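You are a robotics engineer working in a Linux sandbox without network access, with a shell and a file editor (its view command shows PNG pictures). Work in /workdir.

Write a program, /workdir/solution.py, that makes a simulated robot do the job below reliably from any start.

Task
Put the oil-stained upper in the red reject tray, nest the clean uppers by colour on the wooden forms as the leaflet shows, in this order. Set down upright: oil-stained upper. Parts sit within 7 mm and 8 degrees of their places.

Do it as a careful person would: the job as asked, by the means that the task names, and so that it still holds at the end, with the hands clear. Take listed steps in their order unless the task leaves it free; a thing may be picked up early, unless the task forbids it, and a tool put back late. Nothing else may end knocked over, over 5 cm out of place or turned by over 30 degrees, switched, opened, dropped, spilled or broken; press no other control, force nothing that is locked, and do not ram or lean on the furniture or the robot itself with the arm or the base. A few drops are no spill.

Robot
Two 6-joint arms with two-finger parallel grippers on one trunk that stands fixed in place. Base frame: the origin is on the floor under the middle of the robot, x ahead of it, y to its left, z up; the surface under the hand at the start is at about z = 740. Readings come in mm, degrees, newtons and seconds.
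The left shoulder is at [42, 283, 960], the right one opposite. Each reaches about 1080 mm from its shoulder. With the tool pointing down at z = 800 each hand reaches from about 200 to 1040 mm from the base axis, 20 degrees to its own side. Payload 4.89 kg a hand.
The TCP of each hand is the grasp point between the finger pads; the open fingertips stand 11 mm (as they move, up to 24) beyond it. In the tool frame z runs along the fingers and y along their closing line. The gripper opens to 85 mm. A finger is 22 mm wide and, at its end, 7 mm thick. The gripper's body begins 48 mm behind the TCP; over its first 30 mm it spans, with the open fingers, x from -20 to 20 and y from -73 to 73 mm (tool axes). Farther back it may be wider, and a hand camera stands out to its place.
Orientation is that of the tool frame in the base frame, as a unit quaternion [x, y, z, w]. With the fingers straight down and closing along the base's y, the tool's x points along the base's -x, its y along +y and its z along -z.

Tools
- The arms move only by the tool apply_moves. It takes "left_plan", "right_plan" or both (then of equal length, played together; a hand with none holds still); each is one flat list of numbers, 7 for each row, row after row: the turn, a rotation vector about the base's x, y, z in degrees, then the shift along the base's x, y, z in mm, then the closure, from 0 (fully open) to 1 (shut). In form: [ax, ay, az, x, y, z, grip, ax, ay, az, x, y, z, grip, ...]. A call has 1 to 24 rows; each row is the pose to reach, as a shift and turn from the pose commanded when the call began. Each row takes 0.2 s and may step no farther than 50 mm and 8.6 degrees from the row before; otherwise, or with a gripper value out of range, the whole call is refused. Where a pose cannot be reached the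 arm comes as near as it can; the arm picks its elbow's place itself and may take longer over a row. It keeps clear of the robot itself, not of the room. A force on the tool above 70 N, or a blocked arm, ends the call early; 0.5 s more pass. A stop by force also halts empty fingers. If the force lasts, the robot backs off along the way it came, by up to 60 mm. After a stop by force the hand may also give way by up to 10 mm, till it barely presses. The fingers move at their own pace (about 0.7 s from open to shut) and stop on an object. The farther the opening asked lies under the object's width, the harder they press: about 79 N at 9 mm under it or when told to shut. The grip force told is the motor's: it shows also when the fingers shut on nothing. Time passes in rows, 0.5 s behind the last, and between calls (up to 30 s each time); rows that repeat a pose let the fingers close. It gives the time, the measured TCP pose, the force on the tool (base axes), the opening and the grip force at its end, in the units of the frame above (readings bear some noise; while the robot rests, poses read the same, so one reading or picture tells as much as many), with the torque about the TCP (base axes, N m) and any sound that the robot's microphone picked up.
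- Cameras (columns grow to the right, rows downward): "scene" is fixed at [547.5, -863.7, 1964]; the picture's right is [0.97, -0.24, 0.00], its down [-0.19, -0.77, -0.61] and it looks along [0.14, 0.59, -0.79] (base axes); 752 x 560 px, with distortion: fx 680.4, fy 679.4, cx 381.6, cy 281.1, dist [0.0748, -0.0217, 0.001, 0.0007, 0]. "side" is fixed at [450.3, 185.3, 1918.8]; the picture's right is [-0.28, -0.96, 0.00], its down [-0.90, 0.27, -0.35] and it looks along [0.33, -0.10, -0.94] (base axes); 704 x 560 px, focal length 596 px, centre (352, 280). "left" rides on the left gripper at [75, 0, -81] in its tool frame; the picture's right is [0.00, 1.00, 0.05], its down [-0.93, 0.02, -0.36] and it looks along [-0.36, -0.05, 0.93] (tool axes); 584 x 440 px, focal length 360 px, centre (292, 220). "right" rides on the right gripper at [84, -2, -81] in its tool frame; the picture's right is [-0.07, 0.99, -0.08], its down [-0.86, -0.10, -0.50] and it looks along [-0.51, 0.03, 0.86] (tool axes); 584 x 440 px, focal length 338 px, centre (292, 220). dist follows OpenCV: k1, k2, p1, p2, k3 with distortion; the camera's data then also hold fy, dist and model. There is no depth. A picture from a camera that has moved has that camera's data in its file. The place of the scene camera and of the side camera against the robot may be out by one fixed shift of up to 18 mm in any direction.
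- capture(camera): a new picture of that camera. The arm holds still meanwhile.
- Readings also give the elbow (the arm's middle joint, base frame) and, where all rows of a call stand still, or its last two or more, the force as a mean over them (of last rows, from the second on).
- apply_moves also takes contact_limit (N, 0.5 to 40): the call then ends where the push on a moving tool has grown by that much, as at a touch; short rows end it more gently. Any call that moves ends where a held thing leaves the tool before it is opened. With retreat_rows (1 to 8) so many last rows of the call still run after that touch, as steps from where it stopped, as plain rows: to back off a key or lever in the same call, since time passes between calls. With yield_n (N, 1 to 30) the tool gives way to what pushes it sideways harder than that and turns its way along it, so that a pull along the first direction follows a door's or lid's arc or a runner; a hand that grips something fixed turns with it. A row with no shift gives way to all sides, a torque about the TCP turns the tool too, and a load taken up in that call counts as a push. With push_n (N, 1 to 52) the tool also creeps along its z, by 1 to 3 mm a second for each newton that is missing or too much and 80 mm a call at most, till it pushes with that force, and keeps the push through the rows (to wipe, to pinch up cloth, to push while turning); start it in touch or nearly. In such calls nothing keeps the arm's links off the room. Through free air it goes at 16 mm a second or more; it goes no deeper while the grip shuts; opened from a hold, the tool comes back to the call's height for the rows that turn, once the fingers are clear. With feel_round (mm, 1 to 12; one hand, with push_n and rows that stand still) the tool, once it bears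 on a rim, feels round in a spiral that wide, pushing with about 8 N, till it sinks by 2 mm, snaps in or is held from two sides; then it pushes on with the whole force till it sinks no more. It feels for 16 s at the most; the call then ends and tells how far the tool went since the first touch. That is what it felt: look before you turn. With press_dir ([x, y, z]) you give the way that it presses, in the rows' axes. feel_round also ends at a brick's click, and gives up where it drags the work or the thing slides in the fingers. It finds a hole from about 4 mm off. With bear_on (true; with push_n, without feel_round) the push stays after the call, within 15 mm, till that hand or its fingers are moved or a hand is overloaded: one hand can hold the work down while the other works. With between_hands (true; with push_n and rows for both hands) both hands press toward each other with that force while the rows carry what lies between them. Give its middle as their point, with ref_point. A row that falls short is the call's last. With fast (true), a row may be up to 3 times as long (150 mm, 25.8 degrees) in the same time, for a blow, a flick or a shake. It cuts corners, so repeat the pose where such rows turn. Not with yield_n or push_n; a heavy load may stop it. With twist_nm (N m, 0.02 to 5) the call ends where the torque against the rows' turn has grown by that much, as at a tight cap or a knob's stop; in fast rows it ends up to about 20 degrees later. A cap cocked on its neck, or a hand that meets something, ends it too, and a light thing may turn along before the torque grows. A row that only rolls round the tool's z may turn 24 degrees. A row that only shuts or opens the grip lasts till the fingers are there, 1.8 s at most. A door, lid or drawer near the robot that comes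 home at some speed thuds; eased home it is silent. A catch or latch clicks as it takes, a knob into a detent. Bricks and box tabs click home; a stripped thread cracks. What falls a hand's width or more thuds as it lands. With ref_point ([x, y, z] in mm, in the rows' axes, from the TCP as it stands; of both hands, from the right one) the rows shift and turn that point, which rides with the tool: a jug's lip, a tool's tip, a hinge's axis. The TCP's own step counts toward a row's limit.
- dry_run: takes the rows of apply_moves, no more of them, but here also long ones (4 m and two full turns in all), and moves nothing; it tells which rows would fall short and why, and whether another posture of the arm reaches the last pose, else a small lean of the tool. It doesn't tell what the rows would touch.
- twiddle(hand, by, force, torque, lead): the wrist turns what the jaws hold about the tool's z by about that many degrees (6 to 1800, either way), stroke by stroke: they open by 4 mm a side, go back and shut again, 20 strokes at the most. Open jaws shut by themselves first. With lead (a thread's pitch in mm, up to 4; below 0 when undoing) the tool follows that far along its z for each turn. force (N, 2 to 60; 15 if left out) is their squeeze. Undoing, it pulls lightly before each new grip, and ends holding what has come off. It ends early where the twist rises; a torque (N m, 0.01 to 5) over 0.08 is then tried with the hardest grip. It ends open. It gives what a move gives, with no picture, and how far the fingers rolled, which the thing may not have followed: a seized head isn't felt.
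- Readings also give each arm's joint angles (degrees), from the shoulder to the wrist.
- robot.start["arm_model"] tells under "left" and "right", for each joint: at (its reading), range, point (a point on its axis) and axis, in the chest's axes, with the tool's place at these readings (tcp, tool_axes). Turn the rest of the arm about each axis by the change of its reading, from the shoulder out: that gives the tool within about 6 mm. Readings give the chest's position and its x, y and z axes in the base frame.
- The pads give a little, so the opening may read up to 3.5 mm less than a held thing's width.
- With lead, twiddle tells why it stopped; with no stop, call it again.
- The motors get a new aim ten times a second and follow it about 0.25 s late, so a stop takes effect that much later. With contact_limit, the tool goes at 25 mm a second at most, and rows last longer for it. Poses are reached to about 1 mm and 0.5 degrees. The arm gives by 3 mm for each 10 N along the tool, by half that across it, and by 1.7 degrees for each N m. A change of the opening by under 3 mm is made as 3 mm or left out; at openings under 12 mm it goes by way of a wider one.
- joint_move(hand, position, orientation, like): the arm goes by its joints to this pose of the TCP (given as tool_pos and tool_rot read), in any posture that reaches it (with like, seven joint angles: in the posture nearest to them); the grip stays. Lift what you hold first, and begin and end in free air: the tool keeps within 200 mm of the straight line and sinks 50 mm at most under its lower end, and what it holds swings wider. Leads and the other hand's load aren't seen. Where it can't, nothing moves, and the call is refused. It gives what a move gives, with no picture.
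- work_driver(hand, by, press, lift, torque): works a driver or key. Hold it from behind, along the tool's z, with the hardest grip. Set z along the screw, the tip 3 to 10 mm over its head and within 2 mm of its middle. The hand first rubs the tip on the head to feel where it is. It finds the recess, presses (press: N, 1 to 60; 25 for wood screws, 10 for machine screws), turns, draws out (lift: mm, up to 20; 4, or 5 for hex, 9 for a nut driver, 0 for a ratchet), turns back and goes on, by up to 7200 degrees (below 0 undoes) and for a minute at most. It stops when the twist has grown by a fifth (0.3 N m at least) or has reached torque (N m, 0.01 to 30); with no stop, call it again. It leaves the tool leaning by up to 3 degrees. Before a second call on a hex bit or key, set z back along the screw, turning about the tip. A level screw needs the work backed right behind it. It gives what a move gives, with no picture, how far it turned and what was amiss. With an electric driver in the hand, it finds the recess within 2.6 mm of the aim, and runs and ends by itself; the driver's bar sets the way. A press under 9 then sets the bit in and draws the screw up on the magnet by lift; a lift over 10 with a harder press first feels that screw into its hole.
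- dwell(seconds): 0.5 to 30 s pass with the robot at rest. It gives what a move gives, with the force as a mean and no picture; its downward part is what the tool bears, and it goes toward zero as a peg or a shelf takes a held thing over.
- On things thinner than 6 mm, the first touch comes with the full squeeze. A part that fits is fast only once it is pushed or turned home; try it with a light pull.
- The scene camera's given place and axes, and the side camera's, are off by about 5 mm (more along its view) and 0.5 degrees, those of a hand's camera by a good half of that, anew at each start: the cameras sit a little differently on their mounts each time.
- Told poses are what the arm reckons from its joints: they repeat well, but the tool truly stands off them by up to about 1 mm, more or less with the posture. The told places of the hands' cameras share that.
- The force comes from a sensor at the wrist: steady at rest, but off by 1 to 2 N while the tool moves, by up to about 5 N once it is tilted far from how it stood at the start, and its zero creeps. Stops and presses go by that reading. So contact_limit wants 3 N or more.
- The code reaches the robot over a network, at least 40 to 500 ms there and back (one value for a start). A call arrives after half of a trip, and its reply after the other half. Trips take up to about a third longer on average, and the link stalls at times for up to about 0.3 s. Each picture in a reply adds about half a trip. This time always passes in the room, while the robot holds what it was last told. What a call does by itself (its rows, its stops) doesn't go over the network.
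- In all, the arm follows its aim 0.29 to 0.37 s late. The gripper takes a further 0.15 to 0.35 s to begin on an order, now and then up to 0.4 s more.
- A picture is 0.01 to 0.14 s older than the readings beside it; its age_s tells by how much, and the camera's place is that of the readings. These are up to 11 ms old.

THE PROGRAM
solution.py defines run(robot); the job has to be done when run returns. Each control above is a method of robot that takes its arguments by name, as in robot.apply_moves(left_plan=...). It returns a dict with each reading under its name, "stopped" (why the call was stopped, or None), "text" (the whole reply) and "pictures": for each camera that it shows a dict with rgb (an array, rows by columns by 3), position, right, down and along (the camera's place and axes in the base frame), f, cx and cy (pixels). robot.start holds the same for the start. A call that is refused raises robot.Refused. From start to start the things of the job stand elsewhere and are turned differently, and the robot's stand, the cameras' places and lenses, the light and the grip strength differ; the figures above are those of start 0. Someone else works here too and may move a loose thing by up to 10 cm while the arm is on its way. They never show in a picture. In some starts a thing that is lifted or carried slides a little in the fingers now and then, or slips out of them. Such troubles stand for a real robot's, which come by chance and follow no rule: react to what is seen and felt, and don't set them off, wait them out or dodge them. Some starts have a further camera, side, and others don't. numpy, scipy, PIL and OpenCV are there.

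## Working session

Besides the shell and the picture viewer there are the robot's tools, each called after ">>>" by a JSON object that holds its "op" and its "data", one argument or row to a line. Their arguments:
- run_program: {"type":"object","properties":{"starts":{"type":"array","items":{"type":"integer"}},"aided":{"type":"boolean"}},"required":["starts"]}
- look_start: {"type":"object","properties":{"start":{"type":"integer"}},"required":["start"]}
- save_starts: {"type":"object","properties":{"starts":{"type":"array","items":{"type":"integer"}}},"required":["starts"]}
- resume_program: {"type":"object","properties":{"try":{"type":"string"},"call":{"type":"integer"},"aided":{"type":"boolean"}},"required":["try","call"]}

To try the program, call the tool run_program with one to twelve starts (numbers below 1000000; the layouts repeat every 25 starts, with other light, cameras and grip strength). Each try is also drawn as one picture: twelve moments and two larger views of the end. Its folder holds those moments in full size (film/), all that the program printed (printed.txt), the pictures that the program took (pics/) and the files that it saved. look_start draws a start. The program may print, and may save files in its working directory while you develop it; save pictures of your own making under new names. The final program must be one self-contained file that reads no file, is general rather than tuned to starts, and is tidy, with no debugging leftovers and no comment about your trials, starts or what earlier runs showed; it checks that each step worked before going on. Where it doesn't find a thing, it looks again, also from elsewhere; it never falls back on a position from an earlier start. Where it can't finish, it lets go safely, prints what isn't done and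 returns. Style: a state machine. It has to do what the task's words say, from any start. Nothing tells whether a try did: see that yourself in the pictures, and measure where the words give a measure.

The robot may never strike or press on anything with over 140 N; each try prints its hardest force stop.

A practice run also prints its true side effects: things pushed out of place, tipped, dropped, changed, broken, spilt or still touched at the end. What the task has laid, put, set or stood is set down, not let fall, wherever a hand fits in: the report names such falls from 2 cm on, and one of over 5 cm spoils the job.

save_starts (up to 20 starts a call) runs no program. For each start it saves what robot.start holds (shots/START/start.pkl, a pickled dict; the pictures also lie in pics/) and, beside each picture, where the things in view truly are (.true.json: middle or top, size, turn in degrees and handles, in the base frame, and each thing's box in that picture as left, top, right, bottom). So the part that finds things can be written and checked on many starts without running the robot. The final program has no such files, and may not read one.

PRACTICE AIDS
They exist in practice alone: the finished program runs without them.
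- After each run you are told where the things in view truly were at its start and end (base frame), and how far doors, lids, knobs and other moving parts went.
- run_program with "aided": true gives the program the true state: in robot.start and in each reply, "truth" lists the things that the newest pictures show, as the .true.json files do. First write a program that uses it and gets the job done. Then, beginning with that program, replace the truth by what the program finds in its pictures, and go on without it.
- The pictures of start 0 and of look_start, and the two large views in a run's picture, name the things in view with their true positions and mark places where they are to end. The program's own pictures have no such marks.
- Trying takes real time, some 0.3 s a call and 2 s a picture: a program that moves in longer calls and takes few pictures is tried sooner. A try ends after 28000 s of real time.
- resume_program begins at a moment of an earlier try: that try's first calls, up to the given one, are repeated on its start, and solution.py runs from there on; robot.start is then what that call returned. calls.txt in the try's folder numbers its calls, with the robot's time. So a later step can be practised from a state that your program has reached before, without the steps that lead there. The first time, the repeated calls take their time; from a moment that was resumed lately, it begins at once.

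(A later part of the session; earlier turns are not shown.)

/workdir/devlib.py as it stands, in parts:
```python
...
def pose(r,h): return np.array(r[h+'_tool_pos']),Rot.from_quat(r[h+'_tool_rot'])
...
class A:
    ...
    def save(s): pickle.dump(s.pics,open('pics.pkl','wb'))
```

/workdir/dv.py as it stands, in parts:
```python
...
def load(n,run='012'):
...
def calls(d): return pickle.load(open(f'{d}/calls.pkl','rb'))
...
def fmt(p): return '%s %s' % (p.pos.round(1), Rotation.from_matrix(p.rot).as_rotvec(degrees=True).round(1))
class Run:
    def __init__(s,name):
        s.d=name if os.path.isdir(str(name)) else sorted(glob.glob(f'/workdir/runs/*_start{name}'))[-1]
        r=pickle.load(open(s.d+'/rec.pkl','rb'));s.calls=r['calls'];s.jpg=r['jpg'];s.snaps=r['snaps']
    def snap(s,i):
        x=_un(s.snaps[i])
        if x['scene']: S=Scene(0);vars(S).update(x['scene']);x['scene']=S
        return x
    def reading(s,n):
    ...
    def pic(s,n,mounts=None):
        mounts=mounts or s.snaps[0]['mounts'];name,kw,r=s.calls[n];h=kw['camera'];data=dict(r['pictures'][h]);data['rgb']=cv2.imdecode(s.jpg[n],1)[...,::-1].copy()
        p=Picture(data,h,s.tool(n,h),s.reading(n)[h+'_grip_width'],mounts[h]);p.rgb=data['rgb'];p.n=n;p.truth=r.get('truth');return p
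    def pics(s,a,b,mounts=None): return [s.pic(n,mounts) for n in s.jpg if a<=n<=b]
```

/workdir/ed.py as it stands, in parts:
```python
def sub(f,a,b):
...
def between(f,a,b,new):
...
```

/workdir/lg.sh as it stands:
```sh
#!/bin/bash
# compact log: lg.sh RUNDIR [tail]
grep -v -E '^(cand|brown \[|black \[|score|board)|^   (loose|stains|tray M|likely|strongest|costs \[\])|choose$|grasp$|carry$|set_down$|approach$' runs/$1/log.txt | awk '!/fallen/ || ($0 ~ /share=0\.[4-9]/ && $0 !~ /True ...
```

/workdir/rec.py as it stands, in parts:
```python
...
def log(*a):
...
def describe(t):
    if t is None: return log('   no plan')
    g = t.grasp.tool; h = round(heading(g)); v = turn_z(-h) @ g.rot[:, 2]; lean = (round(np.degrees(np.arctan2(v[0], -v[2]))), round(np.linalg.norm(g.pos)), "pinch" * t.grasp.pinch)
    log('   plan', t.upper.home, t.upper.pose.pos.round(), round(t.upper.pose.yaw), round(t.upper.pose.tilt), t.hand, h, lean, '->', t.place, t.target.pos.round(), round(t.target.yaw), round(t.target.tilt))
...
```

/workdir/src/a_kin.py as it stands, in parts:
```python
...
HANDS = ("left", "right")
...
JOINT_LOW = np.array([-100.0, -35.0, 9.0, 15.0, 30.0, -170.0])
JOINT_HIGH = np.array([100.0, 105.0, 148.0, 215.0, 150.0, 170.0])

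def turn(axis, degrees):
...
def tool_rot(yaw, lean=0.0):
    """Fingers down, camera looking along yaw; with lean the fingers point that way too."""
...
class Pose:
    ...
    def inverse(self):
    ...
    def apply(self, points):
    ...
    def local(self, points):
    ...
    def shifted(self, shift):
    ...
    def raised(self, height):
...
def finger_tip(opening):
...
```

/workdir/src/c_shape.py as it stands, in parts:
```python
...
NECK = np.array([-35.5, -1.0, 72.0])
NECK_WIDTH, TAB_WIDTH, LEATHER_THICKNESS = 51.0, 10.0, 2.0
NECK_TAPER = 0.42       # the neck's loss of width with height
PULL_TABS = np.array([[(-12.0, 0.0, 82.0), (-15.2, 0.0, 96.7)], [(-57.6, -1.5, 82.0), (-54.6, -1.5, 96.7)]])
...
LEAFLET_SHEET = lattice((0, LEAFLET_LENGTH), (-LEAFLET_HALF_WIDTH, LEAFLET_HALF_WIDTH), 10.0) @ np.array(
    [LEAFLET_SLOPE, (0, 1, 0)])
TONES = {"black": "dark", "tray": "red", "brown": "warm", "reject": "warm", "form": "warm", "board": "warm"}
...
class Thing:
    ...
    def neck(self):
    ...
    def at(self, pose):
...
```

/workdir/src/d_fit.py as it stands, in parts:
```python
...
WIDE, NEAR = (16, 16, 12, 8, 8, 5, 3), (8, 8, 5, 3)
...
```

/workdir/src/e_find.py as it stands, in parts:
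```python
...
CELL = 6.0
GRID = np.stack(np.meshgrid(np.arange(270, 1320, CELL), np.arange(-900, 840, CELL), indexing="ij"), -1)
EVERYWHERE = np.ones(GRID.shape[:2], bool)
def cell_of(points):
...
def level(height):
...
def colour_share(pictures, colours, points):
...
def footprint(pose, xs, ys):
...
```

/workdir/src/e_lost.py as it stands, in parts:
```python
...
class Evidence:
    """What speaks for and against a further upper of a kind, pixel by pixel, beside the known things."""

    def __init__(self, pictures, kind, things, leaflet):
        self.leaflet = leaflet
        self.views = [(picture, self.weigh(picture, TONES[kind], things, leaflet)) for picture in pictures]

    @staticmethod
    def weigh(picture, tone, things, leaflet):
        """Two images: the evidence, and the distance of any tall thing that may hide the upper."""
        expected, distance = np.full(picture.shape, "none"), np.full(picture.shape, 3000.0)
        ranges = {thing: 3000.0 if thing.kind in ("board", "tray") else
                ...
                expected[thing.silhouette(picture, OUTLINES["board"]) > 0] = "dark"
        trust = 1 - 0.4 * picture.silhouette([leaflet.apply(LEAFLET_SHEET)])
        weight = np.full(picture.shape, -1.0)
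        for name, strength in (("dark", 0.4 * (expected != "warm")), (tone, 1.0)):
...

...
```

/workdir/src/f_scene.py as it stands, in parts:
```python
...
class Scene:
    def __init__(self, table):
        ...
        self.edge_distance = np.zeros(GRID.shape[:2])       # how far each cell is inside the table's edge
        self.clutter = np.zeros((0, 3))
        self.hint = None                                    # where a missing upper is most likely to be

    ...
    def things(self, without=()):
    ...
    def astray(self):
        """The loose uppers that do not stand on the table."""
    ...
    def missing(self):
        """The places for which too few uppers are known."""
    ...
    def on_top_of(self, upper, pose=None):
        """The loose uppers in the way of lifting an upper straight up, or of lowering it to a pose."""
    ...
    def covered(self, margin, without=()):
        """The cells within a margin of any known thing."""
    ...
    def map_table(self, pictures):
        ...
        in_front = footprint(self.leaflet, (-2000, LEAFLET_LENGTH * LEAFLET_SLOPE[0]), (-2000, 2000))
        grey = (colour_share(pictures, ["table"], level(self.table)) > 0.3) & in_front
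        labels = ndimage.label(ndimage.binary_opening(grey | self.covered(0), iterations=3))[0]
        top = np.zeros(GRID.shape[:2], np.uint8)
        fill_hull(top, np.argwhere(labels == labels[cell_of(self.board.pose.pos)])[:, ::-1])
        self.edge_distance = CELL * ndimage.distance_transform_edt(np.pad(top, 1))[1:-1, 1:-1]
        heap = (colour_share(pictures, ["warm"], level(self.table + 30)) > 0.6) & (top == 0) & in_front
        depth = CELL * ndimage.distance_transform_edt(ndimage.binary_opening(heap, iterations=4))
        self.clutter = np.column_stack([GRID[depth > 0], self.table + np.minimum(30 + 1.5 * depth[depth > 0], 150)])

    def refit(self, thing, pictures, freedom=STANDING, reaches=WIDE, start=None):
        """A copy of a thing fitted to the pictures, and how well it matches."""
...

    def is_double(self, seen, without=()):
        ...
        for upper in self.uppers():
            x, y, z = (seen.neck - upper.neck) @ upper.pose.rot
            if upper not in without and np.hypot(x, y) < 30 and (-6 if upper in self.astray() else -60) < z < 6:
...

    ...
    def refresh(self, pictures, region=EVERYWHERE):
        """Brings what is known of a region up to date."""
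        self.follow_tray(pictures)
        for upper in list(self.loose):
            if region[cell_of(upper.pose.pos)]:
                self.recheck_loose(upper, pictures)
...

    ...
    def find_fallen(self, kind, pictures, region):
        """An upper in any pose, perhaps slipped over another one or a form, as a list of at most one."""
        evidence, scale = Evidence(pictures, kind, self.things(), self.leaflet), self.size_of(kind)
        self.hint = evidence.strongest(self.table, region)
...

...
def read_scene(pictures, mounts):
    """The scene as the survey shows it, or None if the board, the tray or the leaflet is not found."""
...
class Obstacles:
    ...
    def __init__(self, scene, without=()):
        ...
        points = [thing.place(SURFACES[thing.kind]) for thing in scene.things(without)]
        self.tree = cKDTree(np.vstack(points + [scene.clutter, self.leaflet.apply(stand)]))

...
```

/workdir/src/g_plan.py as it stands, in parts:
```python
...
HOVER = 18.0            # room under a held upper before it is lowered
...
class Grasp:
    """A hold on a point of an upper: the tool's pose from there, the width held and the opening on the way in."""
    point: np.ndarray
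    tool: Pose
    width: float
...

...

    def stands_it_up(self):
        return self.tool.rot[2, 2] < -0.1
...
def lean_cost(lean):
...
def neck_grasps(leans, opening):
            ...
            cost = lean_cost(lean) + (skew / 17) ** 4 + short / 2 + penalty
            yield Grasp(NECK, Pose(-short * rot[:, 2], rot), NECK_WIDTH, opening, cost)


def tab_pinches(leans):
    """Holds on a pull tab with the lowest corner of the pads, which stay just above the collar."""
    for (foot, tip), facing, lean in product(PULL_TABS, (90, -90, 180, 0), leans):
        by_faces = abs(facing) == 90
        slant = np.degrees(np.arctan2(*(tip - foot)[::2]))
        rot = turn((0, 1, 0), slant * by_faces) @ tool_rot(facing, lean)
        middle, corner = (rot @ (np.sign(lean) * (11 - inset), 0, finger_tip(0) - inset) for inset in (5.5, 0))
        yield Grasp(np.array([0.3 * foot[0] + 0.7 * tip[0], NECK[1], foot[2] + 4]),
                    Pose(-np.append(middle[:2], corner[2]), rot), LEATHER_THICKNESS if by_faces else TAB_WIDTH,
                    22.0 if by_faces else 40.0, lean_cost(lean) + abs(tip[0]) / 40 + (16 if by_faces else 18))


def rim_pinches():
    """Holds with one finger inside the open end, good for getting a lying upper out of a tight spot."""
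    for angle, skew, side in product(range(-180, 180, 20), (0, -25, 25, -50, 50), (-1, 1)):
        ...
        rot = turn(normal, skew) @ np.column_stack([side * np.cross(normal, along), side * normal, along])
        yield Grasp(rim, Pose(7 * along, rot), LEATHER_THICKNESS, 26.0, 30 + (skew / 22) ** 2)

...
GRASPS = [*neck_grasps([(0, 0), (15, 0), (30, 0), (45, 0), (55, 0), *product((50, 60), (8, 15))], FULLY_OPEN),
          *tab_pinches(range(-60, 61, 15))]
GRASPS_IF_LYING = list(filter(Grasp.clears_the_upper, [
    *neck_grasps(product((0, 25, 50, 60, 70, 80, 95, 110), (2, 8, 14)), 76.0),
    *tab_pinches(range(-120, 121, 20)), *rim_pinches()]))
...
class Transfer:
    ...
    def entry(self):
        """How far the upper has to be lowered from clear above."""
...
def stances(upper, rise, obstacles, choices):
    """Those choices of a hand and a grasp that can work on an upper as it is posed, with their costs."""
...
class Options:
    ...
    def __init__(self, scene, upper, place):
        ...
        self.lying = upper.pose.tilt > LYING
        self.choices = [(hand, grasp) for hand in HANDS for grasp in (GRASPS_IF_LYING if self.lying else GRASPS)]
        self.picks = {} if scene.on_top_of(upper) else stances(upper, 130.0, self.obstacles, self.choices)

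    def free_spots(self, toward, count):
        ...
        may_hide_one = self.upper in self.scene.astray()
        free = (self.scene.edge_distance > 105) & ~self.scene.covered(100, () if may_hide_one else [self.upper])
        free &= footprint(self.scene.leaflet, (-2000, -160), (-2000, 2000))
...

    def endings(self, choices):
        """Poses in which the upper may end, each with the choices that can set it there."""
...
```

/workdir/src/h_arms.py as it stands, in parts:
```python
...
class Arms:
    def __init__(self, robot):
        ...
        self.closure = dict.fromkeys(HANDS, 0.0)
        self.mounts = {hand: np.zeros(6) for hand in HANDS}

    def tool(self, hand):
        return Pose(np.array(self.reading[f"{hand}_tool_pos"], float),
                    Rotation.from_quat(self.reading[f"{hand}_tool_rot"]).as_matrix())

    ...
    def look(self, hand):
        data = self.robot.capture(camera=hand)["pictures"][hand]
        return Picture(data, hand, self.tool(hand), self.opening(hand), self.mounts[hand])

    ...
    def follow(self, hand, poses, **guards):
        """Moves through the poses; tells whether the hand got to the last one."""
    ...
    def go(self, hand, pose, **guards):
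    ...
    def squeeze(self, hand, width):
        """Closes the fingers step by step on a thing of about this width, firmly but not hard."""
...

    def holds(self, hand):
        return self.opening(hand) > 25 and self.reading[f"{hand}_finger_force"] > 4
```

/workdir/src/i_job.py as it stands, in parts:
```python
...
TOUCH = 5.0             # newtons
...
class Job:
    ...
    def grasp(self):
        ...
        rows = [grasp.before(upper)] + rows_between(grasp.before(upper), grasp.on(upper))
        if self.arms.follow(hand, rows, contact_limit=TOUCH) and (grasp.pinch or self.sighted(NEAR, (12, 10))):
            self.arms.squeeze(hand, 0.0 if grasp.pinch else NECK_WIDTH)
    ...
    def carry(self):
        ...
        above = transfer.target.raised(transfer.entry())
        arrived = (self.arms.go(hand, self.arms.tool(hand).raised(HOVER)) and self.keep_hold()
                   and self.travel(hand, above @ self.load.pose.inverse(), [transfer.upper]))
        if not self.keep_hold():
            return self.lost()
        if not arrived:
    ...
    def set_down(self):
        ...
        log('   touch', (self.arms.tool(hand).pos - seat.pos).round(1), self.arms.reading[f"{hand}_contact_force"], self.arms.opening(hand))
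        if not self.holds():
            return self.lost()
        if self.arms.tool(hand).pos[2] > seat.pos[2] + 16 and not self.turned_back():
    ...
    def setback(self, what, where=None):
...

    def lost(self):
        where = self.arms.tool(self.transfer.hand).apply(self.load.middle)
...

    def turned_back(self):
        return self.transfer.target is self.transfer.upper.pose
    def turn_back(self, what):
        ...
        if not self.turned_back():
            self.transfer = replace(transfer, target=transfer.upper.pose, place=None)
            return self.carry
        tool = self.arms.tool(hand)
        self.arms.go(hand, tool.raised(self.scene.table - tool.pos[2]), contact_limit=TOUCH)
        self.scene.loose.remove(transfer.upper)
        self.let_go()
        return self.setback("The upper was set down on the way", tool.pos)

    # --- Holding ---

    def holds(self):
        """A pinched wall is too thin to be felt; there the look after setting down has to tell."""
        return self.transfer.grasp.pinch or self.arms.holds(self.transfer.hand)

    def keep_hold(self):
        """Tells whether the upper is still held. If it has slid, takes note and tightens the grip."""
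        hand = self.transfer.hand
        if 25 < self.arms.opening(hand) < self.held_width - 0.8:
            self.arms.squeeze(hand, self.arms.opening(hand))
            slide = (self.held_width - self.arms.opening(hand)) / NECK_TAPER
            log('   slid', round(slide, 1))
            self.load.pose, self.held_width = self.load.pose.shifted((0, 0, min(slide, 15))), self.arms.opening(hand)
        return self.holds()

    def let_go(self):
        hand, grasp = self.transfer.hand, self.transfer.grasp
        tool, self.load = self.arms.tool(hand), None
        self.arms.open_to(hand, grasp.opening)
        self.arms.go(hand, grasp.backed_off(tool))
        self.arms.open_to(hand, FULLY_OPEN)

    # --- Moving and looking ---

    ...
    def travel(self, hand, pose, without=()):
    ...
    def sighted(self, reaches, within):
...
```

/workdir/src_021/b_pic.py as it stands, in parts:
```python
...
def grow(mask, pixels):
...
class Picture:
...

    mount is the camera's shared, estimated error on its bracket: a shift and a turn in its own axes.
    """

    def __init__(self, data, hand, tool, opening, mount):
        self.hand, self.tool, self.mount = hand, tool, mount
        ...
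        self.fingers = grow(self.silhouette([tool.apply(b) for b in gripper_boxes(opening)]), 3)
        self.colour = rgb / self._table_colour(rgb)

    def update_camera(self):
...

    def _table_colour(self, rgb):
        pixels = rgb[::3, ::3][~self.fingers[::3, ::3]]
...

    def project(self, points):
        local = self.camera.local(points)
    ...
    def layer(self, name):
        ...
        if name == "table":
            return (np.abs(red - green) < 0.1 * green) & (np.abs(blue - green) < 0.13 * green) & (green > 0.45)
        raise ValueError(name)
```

```bash
cd /workdir && cp -r src src_028 && cat > w.py <<'E'
from ed import *
# grasps
sub('c_shape.py','51.0, 10.0, 2.0','51.0, 8.5, 2.0')
sub('g_plan.py','''    point: np.ndarray
    tool: Pose''','''    part: str
    point: np.ndarray
    tool: Pose''')
sub('g_plan.py','''    def stands_it_up(self):''','''    def mistrust(self, failed):
        return sum(9 + 4 * (other is self) for other in failed if other.part == self.part)

    def stands_it_up(self):''')
sub('g_plan.py','yield Grasp(NECK,','yield Grasp("neck", NECK,')
between('g_plan.py','def tab_pinches','def rim_pinches','''def tab_pinches(leans):
    """Holds on a pull tab with the lowest corner of the pads, which stay just above the collar."""
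    for (foot, tip), facing, lean in product(PULL_TABS, (180, 0), leans):
        point = np.array([0.3 * foot[0] + 0.7 * tip[0], NECK[1], foot[2] + 4])
        slant = turn((0, 1, 0), np.degrees(np.arctan2(*(tip - foot)[::2])))
        for part, rot, width, opening, penalty in (
                ("tab faces", slant @ tool_rot(facing + 90, lean), LEATHER_THICKNESS, 22.0, 16),
                ("tab edges", tool_rot(facing, lean), TAB_WIDTH, 40.0, 18)):
            middle, corner = (rot @ (np.sign(lean) * (11 - inset), 0, finger_tip(0) - inset) for inset in (5.5, 0))
            tool = Pose(-np.append(middle[:2], corner[2]), rot)
            yield Grasp(part, point, tool, width, opening, lean_cost(lean) + abs(tip[0]) / 40 + penalty)


''')
sub('g_plan.py','yield Grasp(rim,','yield Grasp("rim", rim,')
sub('g_plan.py','''        self.choices = [(hand, grasp) for hand in HANDS for grasp in (GRASPS_IF_LYING if self.lying else GRASPS)]
        self.picks = {} if scene.on_top_of(upper) else stances(upper, 130.0, self.obstacles, self.choices)
''','''        grasps = GRASPS_IF_LYING if self.lying else GRASPS
        failed = [grasp for grasp in scene.failed_grasps if grasp in grasps]
        self.choices = list(product(HANDS, grasps))
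        picks = {} if scene.on_top_of(upper) else stances(upper, 130.0, self.obstacles, self.choices)
        self.picks = {(hand, grasp): cost + grasp.mistrust(failed) for (hand, grasp), cost in picks.items()}
''')
sub('f_scene.py','''        self.hint = None ''','''        self.failed_grasps = []
        self.hint = None ''')
sub('h_arms.py','''    def holds(self, hand):
        return self.opening(hand) > 25 and''','''    def holds(self, hand, width):
        return self.opening(hand) > width / 3 and''')
between('i_job.py','        if self.arms.follow(hand, rows, contact_limit=TOUCH) and (grasp.pinch','        if not self.keep_hold():','''        if self.arms.follow(hand, rows, contact_limit=TOUCH) and (grasp.part == "rim" or self.sighted(NEAR, (12, 10))):
            self.arms.squeeze(hand, grasp.width)
            log('   width', self.arms.opening(hand), self.arms.reading[f"{hand}_finger_force"])
            if self.holds():
                self.load = upper.at(self.arms.tool(hand).inverse() @ upper.pose)
                self.held_width = self.arms.opening(hand)
                return self.lift
        return self.lost("The fingers did not get the upper", upper.middle)

    def lift(self):
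        """Raises the upper a little; if it slides in the fingers even then, lets it down again."""
        upper, hand = self.transfer.upper, self.transfer.hand
        start = self.arms.tool(hand)
        if self.arms.go(hand, start.raised(HOVER)) and self.holds() and self.slide() < 5:
            if upper in self.scene.astray() and not self.transfer.place:
                self.doubts.append(upper.middle)
            return self.carry
        if self.holds():
            self.arms.go(hand, start, contact_limit=TOUCH)
        self.let_go()
        self.scene.failed_grasps.append(self.transfer.grasp)
        return self.setback("The grip did not hold", upper.middle)

    def carry(self):
        transfer, hand = self.transfer, self.transfer.hand
        above = transfer.target.raised(transfer.entry())
        arrived = self.keep_hold() and self.travel(hand, above @ self.load.pose.inverse(), [transfer.upper])
''')
sub('i_job.py','''        if not self.keep_hold():
            return self.lost()''','''        if not self.keep_hold():
            return self.slipped()''')
sub('i_job.py','''        if not self.holds():
            return self.lost()''','''        if not self.holds():
            return self.slipped()''')
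between('i_job.py','    def lost(self):','    def turned_back','''    def lost(self, what, where):
        """Once may be chance; if the job was held up before, the grasp is blamed."""
        if self.setbacks:
            self.scene.failed_grasps.append(self.transfer.grasp)
        self.scene.loose.remove(self.transfer.upper)
        self.let_go()
        return self.setback(what, where)

    def slipped(self):
        where = self.arms.tool(self.transfer.hand).apply(self.load.middle)
        return self.lost("An upper slipped out of the fingers", where)

''')
sub('i_job.py','''            self.transfer = replace(transfer, target=transfer.upper.pose, place=None)
            return self.carry
        tool = self.arms.tool(hand)
        self.arms.go(hand, tool.raised(self.scene.table - tool.pos[2]), contact_limit=TOUCH)
        self.scene.loose.remove(transfer.upper)
        self.let_go()
        return self.setback("The upper was set down on the way", tool.pos)
''','''            self.transfer = replace(transfer, target=transfer.upper.pose, place=None)
            self.arms.go(hand, self.arms.tool(hand).raised(HOVER))
            return self.carry
        self.lower_load()
        return self.lost("The upper was set down on the way", self.arms.tool(hand).pos)
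''')
between('i_job.py','    def holds(self):','    def let_go','''    def holds(self):
        return self.arms.holds(self.transfer.hand, self.transfer.grasp.width)

    def slide(self):
        """How far the upper has sunk in the fingers, as told by its tapering neck."""
        return (self.held_width - self.arms.opening(self.transfer.hand)) / NECK_TAPER

    def keep_hold(self):
        """Tells whether the upper is still held. If it has slid, takes note and tightens the grip."""
        hand = self.transfer.hand
        if self.holds() and self.slide() > 2:
            self.arms.squeeze(hand, self.arms.opening(hand))
            log('   slid', round(self.slide(), 1))
            self.load.pose = self.load.pose.shifted((0, 0, min(self.slide(), 15)))
            self.held_width = self.arms.opening(hand)
        return self.holds()

    def lower_load(self):
        tool = self.arms.tool(self.transfer.hand)
        self.arms.go(self.transfer.hand, tool.raised(self.scene.table - tool.pos[2]), contact_limit=TOUCH)

''')
# joints
sub('a_kin.py','JOINT_HIGH = np.array([100.0,','JOINT_HIGH = np.array([55.0,')
# colour cast
sub('b_pic.py','''    mount is the camera's shared, estimated error on its bracket: a shift and a turn in its own axes.
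''','''    mount is the camera's shared, estimated error on its bracket: a shift and a turn in its own axes.
    cast is how grey looks to that camera; if it is not known yet, the picture has to show mostly the table.
''')
sub('b_pic.py','opening, mount):','opening, mount, cast=None):')
sub('b_pic.py','''        self.colour = rgb / self._table_colour(rgb)
''','''        pale = self._pale_colour(rgb)
        self.cast = pale / pale[1] if cast is None else cast
        self.colour = rgb / (self.cast * pale[1])
''')
sub('b_pic.py','def _table_colour','def _pale_colour')
sub('h_arms.py','''        self.mounts = {hand: np.zeros(6) for hand in HANDS}
''','''        self.mounts = {hand: np.zeros(6) for hand in HANDS}
        self.casts = {}
        for hand in HANDS:
            self.casts[hand] = self.look(hand).cast
''')
sub('h_arms.py','self.mounts[hand])','self.mounts[hand], self.casts.get(hand))')
s=open('rec.py').read().replace('"pinch" * t.grasp.pinch','t.grasp.part');open('rec.py','w').write(s)
s=open('xdrop.py').read().replace('self.lost()','self.slipped()').replace("        self.arms.go(hand, self.arms.tool(hand).raised(HOVER))\n","");open('xdrop.py','w').write(s)
s=open('dv.py').read()
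s=s.replace("s.snaps=r['snaps']\n","s.snaps=r['snaps'];s.casts=casts(s.d,s.calls[0][2])\n").replace("[h+'_grip_width'],mounts[h]);p.rgb=data['rgb'];p.n=n","[h+'_grip_width'],mounts[h],s.casts[h]);p.rgb=data['rgb'];p.n=n")
s=s.replace("class Run:","""def casts(d,r):
    out={}
    for h in HANDS:
        data=dict(r['pictures'][h]);data['rgb']=np.array(Image.open(f'{d}/pics/000_{h}.png').convert('RGB'))
        out[h]=Picture(data,h,Pose(np.array(r[h+'_tool_pos']),Rotation.from_quat(r[h+'_tool_rot']).as_matrix()),85.2,np.zeros(6)).cast
    return out
class Run:""")
open('dv.py','w').write(s)
E
python w.py; ls runs/026_start341/pics | head -5; cat > w.py <<'E'
from dv import *
for d in sorted(glob.glob('runs/02[346]_*')):
    R=Run(d);x=R.snap(0);P=R.pics(0,x['n']);o=[]
    for h in HANDS:
        C=[p._pale_colour(cv2.GaussianBlur(p.rgb.astype(np.float32),(0,0),.7)) for p in P if p.hand==h];C=np.array(C);C/=C[:,1:2]
        o+=[R.casts[h][::2],(R.casts[h]/np.median(C,0))[::2],R.tool(0,h).pos.round()]
    print(d[5:],*o)
E
python w.py
```

```text
000_left.json
000_left.png
000_right.json
000_right.png
000_scene.json
023_start304 [0.91 1.04] [1.01 1.  ] [ 553.   92. 1076.] [1.   1.08] [1.   1.01] [ 552. -476. 1020.]
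023_start305 [0.91 1.06] [0.99 1.  ] [ 524.  328. 1032.] [0.98 1.05] [1. 1.] [ 554. -214. 1021.]
023_start306 [0.94 1.19] [0.99 1.  ] [ 620.  250. 1094.] [0.98 1.02] [1.   1.01] [ 511. -230. 1091.]
023_start307 [0.97 1.15] [1.01 1.  ] [ 554.   84. 1060.] [0.93 0.95] [1.01 0.99] [ 516. -402. 1021.]
023_start308 [0.92 1.13] [1.   1.01] [ 629.  492. 1015.] [0.99 1.03] [1.01 1.03] [ 548. -115. 1076.]
023_start309 [0.94 1.03] [1.   1.01] [ 592.  200. 1014.] [0.98 1.03] [1. 1.] [ 704. -307. 1034.]
024_start325 [0.94 1.12] [1.   1.01] [ 536.  166. 1020.] [0.92 1.04] [1. 1.] [ 671. -256. 1029.]
024_start326 [0.97 1.07] [1. 1.] [ 671.  160. 1017.] [0.95 1.06] [1.01 0.99] [ 584. -360. 1013.]
024_start327 [1.02 1.06] [1.01 1.  ] [ 555.   81. 1113.] [1.06 0.98] [1. 1.] [ 595. -356. 1046.]
024_start328 [0.92 0.97] [1. 1.] [ 658.  342. 1020.] [0.89 1.02] [0.99 1.  ] [ 588. -207. 1077.]
024_start329 [0.91 1.15] [1.   1.01] [ 474.   24. 1100.] [0.86 1.05] [1.01 1.  ] [ 603. -472. 1040.]
024_start330 [0.98 1.01] [1. 1.] [ 512.  227. 1075.] [1.05 1.  ] [1.   1.02] [ 528. -187. 1041.]
024_start331 [0.88 1.02] [1. 1.] [ 637.  284. 1022.] [0.89 1.01] [1. 1.] [ 584. -216. 1091.]
024_start332 [0.96 0.99] [1.01 1.  ] [ 558.   51. 1094.] [0.96 1.04] [1. 1.] [ 522. -392. 1120.]
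024_start333 [1.07 1.11] [1. 1.] [ 542.  463. 1080.] [0.98 1.06] [1. 1.] [ 640.  -87. 1011.]
024_start334 [0.93 1.1 ] [1. 1.] [ 629.  312. 1012.] [0.89 0.98] [1. 1.] [ 516. -218. 1005.]
024_start335 [0.9  1.11] [1. 1.] [ 534.  170. 1090.] [0.85 1.05] [1.01 0.99] [ 591. -311. 1049.]
024_start336 [0.88 1.04] [0.99 1.  ] [ 494.  367. 1014.] [0.94 1.09] [1. 1.] [ 550. -110. 1047.]
026_start337 [0.96 1.03] [0.99 1.  ] [ 502.  250. 1066.] [0.98 1.06] [1. 1.] [ 546. -126. 1081.]
026_start338 [0.93 0.94] [1. 1.] [ 557.   62. 1103.] [1.02 1.01] [1.01 0.99] [ 619. -520. 1073.]
026_start339 [1.02 1.05] [1. 1.] [ 592.  220. 1070.] [0.89 0.98] [1. 1.] [ 595. -233. 1093.]
026_start340 [0.83 1.05] [1.01 1.  ] [ 561.   -0. 1076.] [0.9  0.94] [1. 1.] [ 427. -465. 1097.]
026_start341 [0.98 0.97] [1.   1.01] [ 543.  362. 1013.] [0.95 1.02] [1.01 1.  ] [ 587. -142. 1075.]
026_start342 [0.85 1.06] [1. 1.] [ 548.  237. 1039.] [0.93 1.05] [0.99 1.  ] [ 508. -240. 1057.]
026_start343 [1.   1.08] [1. 1.] [ 543.  139. 1024.] [0.96 1.06] [1.01 1.  ] [ 542. -416. 1104.]
```

```bash
cd /workdir && cat > w.py <<'E'
from ed import *
sub('b_pic.py','''        pale = self._pale_colour(rgb)
        self.cast = pale / pale[1] if cast is None else cast
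        self.colour = rgb / (self.cast * pale[1])
''','''        pale = self._pale_pixels(rgb, 0.62)
        self.cast = np.median(pale / pale[:, 1:2], axis=0) if cast is None else cast
        self.colour = rgb / self.cast / np.median(self._pale_pixels(rgb / self.cast, 0.85))
''')
between('b_pic.py','    def _pale_colour','    def project','''    def _pale_pixels(self, rgb, greyness):
        pixels = rgb[::3, ::3][~self.fingers[::3, ::3]]
        peak = pixels.max(1)
        pale = (pixels.min(1) > greyness * peak) & (peak > 60)
        if pale.sum() < 200:
            return np.full((1, 3), 170, np.float32)
        return pixels[pale & (peak > 0.6 * np.percentile(peak[pale], 90))]

''')
sub('b_pic.py','(np.abs(red - green) < 0.1 * green) & (np.abs(blue - green) < 0.13 * green)','(np.abs(red - green) < 0.07 * green) & (np.abs(blue - green) < 0.1 * green)')
# heaps
sub('f_scene.py','        self.clutter = np.zeros((0, 3))\n','        self.heaps = []                                     # other things beside the table, each as points\n')
between('f_scene.py','''        depth = CELL * ndimage.distance_transform_edt(ndimage.binary_opening(heap''','    def refit','''        labels, count = ndimage.label(ndimage.binary_opening(heap, iterations=4))
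        tops = level(self.table + np.minimum(30 + 1.5 * CELL * ndimage.distance_transform_edt(labels), 150))
        self.heaps = [tops[labels == label + 1] for label in range(count)]

''')
sub('f_scene.py','''        grey = (colour_share(pictures, ["table"], level(self.table)) > 0.3) & in_front
''','''        grey = (colour_share(pictures, ["table"], level(self.table)) > 0.3) & in_front
        sides = self.leaflet.local(level(self.table)[self.covered(0)])[:, 1]
        self.free_to_use = footprint(self.leaflet, (-2000, -160), (sides.min() + 60, sides.max() - 60))
''')
sub('f_scene.py','''        self.heaps = []  ''','''        self.free_to_use = EVERYWHERE                       # the cells where an upper may be put aside
        self.heaps = []  ''')
sub('f_scene.py','points + [scene.clutter, self.leaflet.apply(stand)]','points + scene.heaps + [self.leaflet.apply(stand)]')
between('g_plan.py','        free = (self.scene.edge_distance > 105)','    def endings','''        free = self.scene.free_to_use & (self.scene.edge_distance > 105)
        free = (free & ~self.scene.covered(100, () if may_hide_one else [self.upper]))[::8, ::8]
        spots, margins = GRID[::8, ::8][free], self.scene.edge_distance[::8, ::8][free]
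        detours = sum(np.linalg.norm(spots - point[:2], axis=1) for point in (self.upper.pose.pos, toward))
        costs = detours / 400 + np.maximum(190 - margins, 0) / 60
        return [(spots[index], costs[index]) for index in np.argsort(costs)[:count]]

''')
# evidence
sub('e_lost.py','''    def __init__(self, pictures, kind, things, leaflet):
        self.leaflet = leaflet
        self.views = [(picture, self.weigh(picture, TONES[kind], things, leaflet)) for picture in pictures]

    @staticmethod
    def weigh(picture, tone, things, leaflet):
        """Two images: the evidence, and the distance of any tall thing that may hide the upper."""
''','''    def __init__(self, pictures, kind, scene):
        self.leaflet = scene.leaflet
        self.views = [(picture, self.weigh(picture, TONES[kind], scene.things(), scene.heaps)) for picture in pictures]

    def weigh(self, picture, tone, things, heaps):
        """Two images: the evidence, and the distance of any tall thing that may hide the upper."""
''')
sub('e_lost.py','''        trust = 1 - 0.4 * picture.silhouette([leaflet.apply(LEAFLET_SHEET)])
''','''        trust = 1 - 0.4 * picture.silhouette([self.leaflet.apply(LEAFLET_SHEET)])
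        trust[grow(picture.silhouette(heaps), 20) & (expected == "none")] = 0
''')
sub('f_scene.py','Evidence(pictures, kind, self.things(), self.leaflet)','Evidence(pictures, kind, self)')
sub('f_scene.py','''        """Brings what is known of a region up to date."""
''','''        """Brings what is known of a region up to date."""
        if not pictures:
            return
''')
sub('f_scene.py','x, y, z = (seen.neck - upper.neck) @ upper.pose.rot','x, y, z = (upper.at(seen.pose).neck - upper.neck) @ upper.pose.rot')
s=open('dv.py').read()
s=s.replace("vars(S).update(x['scene']);","vars(S).update(x['scene']);S.heaps=S.heaps or [c for c in [x['scene'].get('clutter',[])] if len(c)];")
open('dv.py','w').write(s)
E
python w.py; cat > w.py <<'E'
from dv import *
import time
ims=[]
for d in sorted(glob.glob('runs/02[346]_*'))[int(sys.argv[1])::2] if (sys:=__import__('sys')) else 0:
    R=Run(d);x=R.snap(0);S0=x['scene'];M={h:np.zeros(6) for h in HANDS};P=R.pics(0,x['n'],M);t=time.time()
    S=read_scene(P,M)
    print(d[5:],round(time.time()-t),S.missing(),round(S.table-S0.table,2),fmt(S0.forms['black'].pose.inverse()@S.forms['black'].pose),[len(h) for h in S.heaps],round((S.edge_distance>0).sum()*36e-6,2),round((S0.edge_distance>0).sum()*36e-6,2),flush=True)
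    pts=level(S.table);acc=[]
    for p in P:
        px=p.project(pts);c=p.read(p.colour,px);c[~p.sees(px)]=np.nan;acc.append(c)
    m=np.nanmedian(acc,0);im=np.clip(np.nan_to_num(m)*170,0,255).astype(np.uint8)
    im[(S.edge_distance>0)&(S.edge_distance<7)]=(255,0,255)
    for c in S.heaps: im[cell_of(c)]=im[cell_of(c)]//2+np.array((0,0,120),np.uint8)
    im[S.free_to_use&(S.edge_distance>105)&~S.covered(100)]=(0,255,0)
    Image.fromarray(im[::-1,::-1]).save(f'/tmp/map_{d[5:]}.png')
E
export OMP_NUM_THREADS=1 OPENBLAS_NUM_THREADS=1; (python -W ignore w.py 0 & python -W ignore w.py 1; wait); python mont.py sc/m.png 5 1 /tmp/map_*.png
```

```text
023_start304 11 [] -0.02 [ 0. -0. -0.] [0. 0. 0.] [1206] 0.96 0.96
023_start305 12 [] -0.05 [ 0.  -0.  -0.1] [ 0.  0. -0.] [1305] 0.97 1.2
023_start306 13 [] 0.02 [0. 0. 0.] [0. 0. 0.] [1453] 0.97 0.98
023_start307 12 [] 0.03 [ 0. -0.  0.] [0. 0. 0.] [733] 0.97 0.97
023_start308 13 [] -0.04 [ 0. -0. -0.] [0. 0. 0.] [1244] 0.97 1.31
023_start309 12 [] -0.08 [ 0.   0.  -0.1] [ 0.  0. -0.] [1215] 0.96 1.14
024_start326 12 [] 0.01 [-0.  0.  0.] [ 0.  0. -0.] [1528] 0.96 0.97
024_start325 13 [] -0.04 [ 0. -0. -0.] [ 0.  0. -0.] [1448] 0.96 0.96
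024_start328 13 [] -0.01 [ 0. -0. -0.] [0. 0. 0.] [1439] 0.95 0.95
024_start327 12 [] 0.05 [-0.   0.   0.1] [ 0.  0. -0.] [1104] 0.96 0.97
024_start329 11 [] -0.01 [ 0.  0. -0.] [0. 0. 0.] [1186] 0.96 0.96
024_start330 13 [] 0.06 [ 0.  -0.   0.1] [ 0.  0. -0.] [1300] 0.97 1.23
024_start331 12 [] 0.05 [-0. -0.  0.] [ 0.  0. -0.] [1425] 0.97 0.99
024_start332 12 [] -0.01 [ 0.  0. -0.] [0. 0. 0.] [754] 0.98 0.98
024_start333 12 [] -0.03 [-0. -0. -0.] [ 0.  0. -0.] [1269] 0.99 1.32
024_start334 11 [] -0.03 [ 0.  0. -0.] [0. 0. 0.] [1203] 0.95 0.95
024_start335 12 [] 0.03 [-0. -0.  0.] [ 0.  0. -0.] [743] 0.93 0.93
024_start336 14 [] -0.03 [ 0. -0. -0.] [ 0.  0. -0.] [1332] 0.95 1.27
026_start337 11 [] 0.02 [ 0. -0.  0.] [ 0.  0. -0.] [1394] 0.95 0.95
026_start338 13 [] 0.0 [ 0. -0.  0.] [0. 0. 0.] [1183] 0.97 0.97
026_start339 11 [] -0.04 [-0. -0. -0.] [ 0.  0. -0.] [1160] 0.95 0.95
026_start340 12 [] 0.0 [-0. -0.  0.] [0. 0. 0.] [721] 0.96 0.96
026_start341 12 [] -0.04 [ 0. -0. -0.] [ 0.  0. -0.] [1206] 0.97 1.21
026_start342 16 [] -0.01 [-0. -0. -0.] [0. 0. 0.] [1246] 0.98 0.98
026_start343 11 [] 0.02 [ 0. -0.  0.] [ 0.  0. -0.] [723] 0.95 0.95
```

View /workdir/sc/m.png

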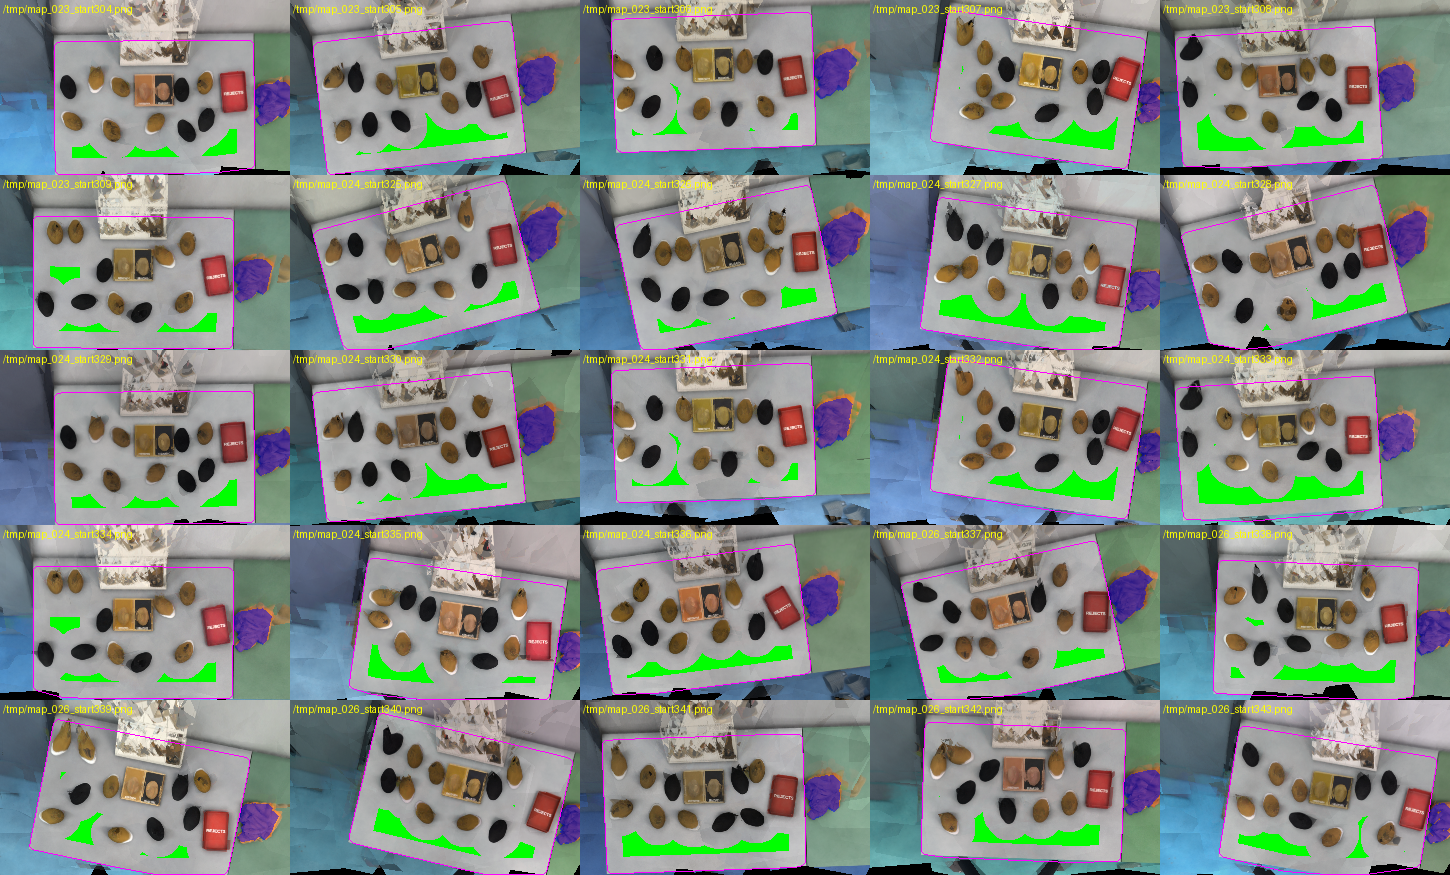

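```bash
cd /workdir && ./lg.sh 026_start342 400 | grep -n -B14 -A16 "not seen where" | cut -c1-170 | head -90
```

```text
7- INJECT over black 90
8- SETBACK An upper slipped out of the fingers [899. 62. 872.]
9- 86.2 #39 search_nearby
10- fallen reject 0.41/192 2848 [1020. 131. 782.] 25 21 False
11- fallen reject 0.86/224 2563 [1014. 140. 782.] -10 102 False
12- fallen reject 0.40/187 2773 [1014. 119. 793.] 12 18 False
13- fallen reject 0.84/224 2565 [1014. 140. 783.] -10 102 False
14- costs [inf 49.]
15- plan tray [1000. 95. 793.] -10 102 left 18 (150, 97, 'pinch') -> None [653. 156. 785.] 97 102
16- sighted 0.80/92 [-0.3 -0.2 0.2] -0.1
17- width 6.0 24.8
18- touch [-0.8 -0.3 8.3] [0.3, 0.8, -0.9] 6.0
19- 137.8 #59 verify
20- seen 0.21/848 [ 3.1 0.8 14.8] [-6.9 -5.1 -4.3]
21: SETBACK The upper is not seen where it was set down [606. 156. 774.]
22- 186.8 #79 search_nearby
23- fallen reject 0.76/437 3850 [591. 183. 755.] 90 117 False
24- fallen reject 0.76/440 3851 [591. 183. 755.] 90 117 False
25- fallen reject 0.75/439 3852 [591. 183. 755.] 90 117 False
26- fallen reject 0.76/438 3850 [591. 183. 754.] 90 117 False
27- fallen reject 0.76/438 3852 [591. 183. 755.] 90 117 False
28- 206.3 #88 search_nearby
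29- costs [25.2]
30- plan tray [634. 189. 776.] 90 117 right 75 (60, 14, '') -> None [510. 300. 734.] -45 0
31- sighted 0.75/119 [ 0.9 0.8 -2.1] 0.5
32- sighted 0.71/125 [ 0.4 0.7 -1.5] 0.1
33- width 54.5 25.1
34- touch [-0. -0.2 6.1] [-0.2, -0.6, 1.8] 54.5
35- 257.1 #110 verify
36- seen 0.96/202 [-3.1 -0. 1.1] [ 0.4 -0.1 -1.4]
37- 263.6 #114 search_nearby
--
69- SETBACK An upper slipped out of the fingers [ 941. -454. 910.]
70- 386.8 #168 search_nearby
71- fallen black 0.78/458 6064 [ 840. -458. 764.] -61 109 False
72- fallen black 0.78/459 6065 [ 840. -458. 764.] -60 109 False
73- top tray 0.80/274 0.29
74- costs [ inf 50.9]
75- plan black [ 882. -434. 781.] -60 109 right 160 (-125, 98, 'pinch') -> None [ 510. -468. 780.] -180 109
76- sighted 0.85/95 [0.4 0.3 0.9] 0.1
77- width 6.5 25.3
78- #183 stopped: stopped in row 5 (right hand): the held thing left the tool; the commanded pose is now the measured one
79- SETBACK The upper could not be brought to its place [ 510. -468. 780.]
80- touch [ 0.2 -0.1 7. ] [0.2, 0.6, 0.7] 0.0
81- 427.1 #189 verify
82- seen 0.10/682 [ -5.8 -11.5 -8.3] [-14. 14.2 8.3]
83: SETBACK The upper is not seen where it was set down [ 840. -458. 764.]
84- 470.4 #207 search_nearby
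85- fallen black 0.91/434 5540 [ 874. -426. 764.] -74 109 False
86- fallen black 0.91/434 5540 [ 874. -426. 764.] -74 109 False
87- top tray 0.83/391 0.37
88- 492.1 #217 search_nearby
89- costs [21.2]
90- plan black [ 920. -412. 781.] -74 109 right 90 (-70, 8, '') -> None [ 558. -468. 734.] -135 0
91- sighted 0.83/104 [-0.2 0.2 0.7] -0.1
92- sighted 0.82/68 [-0.2 0.3 0.7] -0.2
93- width 60.5 25.8
94- touch [-0.4 0.4 3.2] [1.2, -2.1, -0.2] 60.5
95- 541.0 #239 verify
96- seen 0.99/238 [-1.7 1.6 0.6] [-0.3 -0.2 1. ]
97- 550.4 #243 search_nearby
98- top tray 0.79/322 0.31
99- costs [2.8 2.4 2.4 2.4]
```

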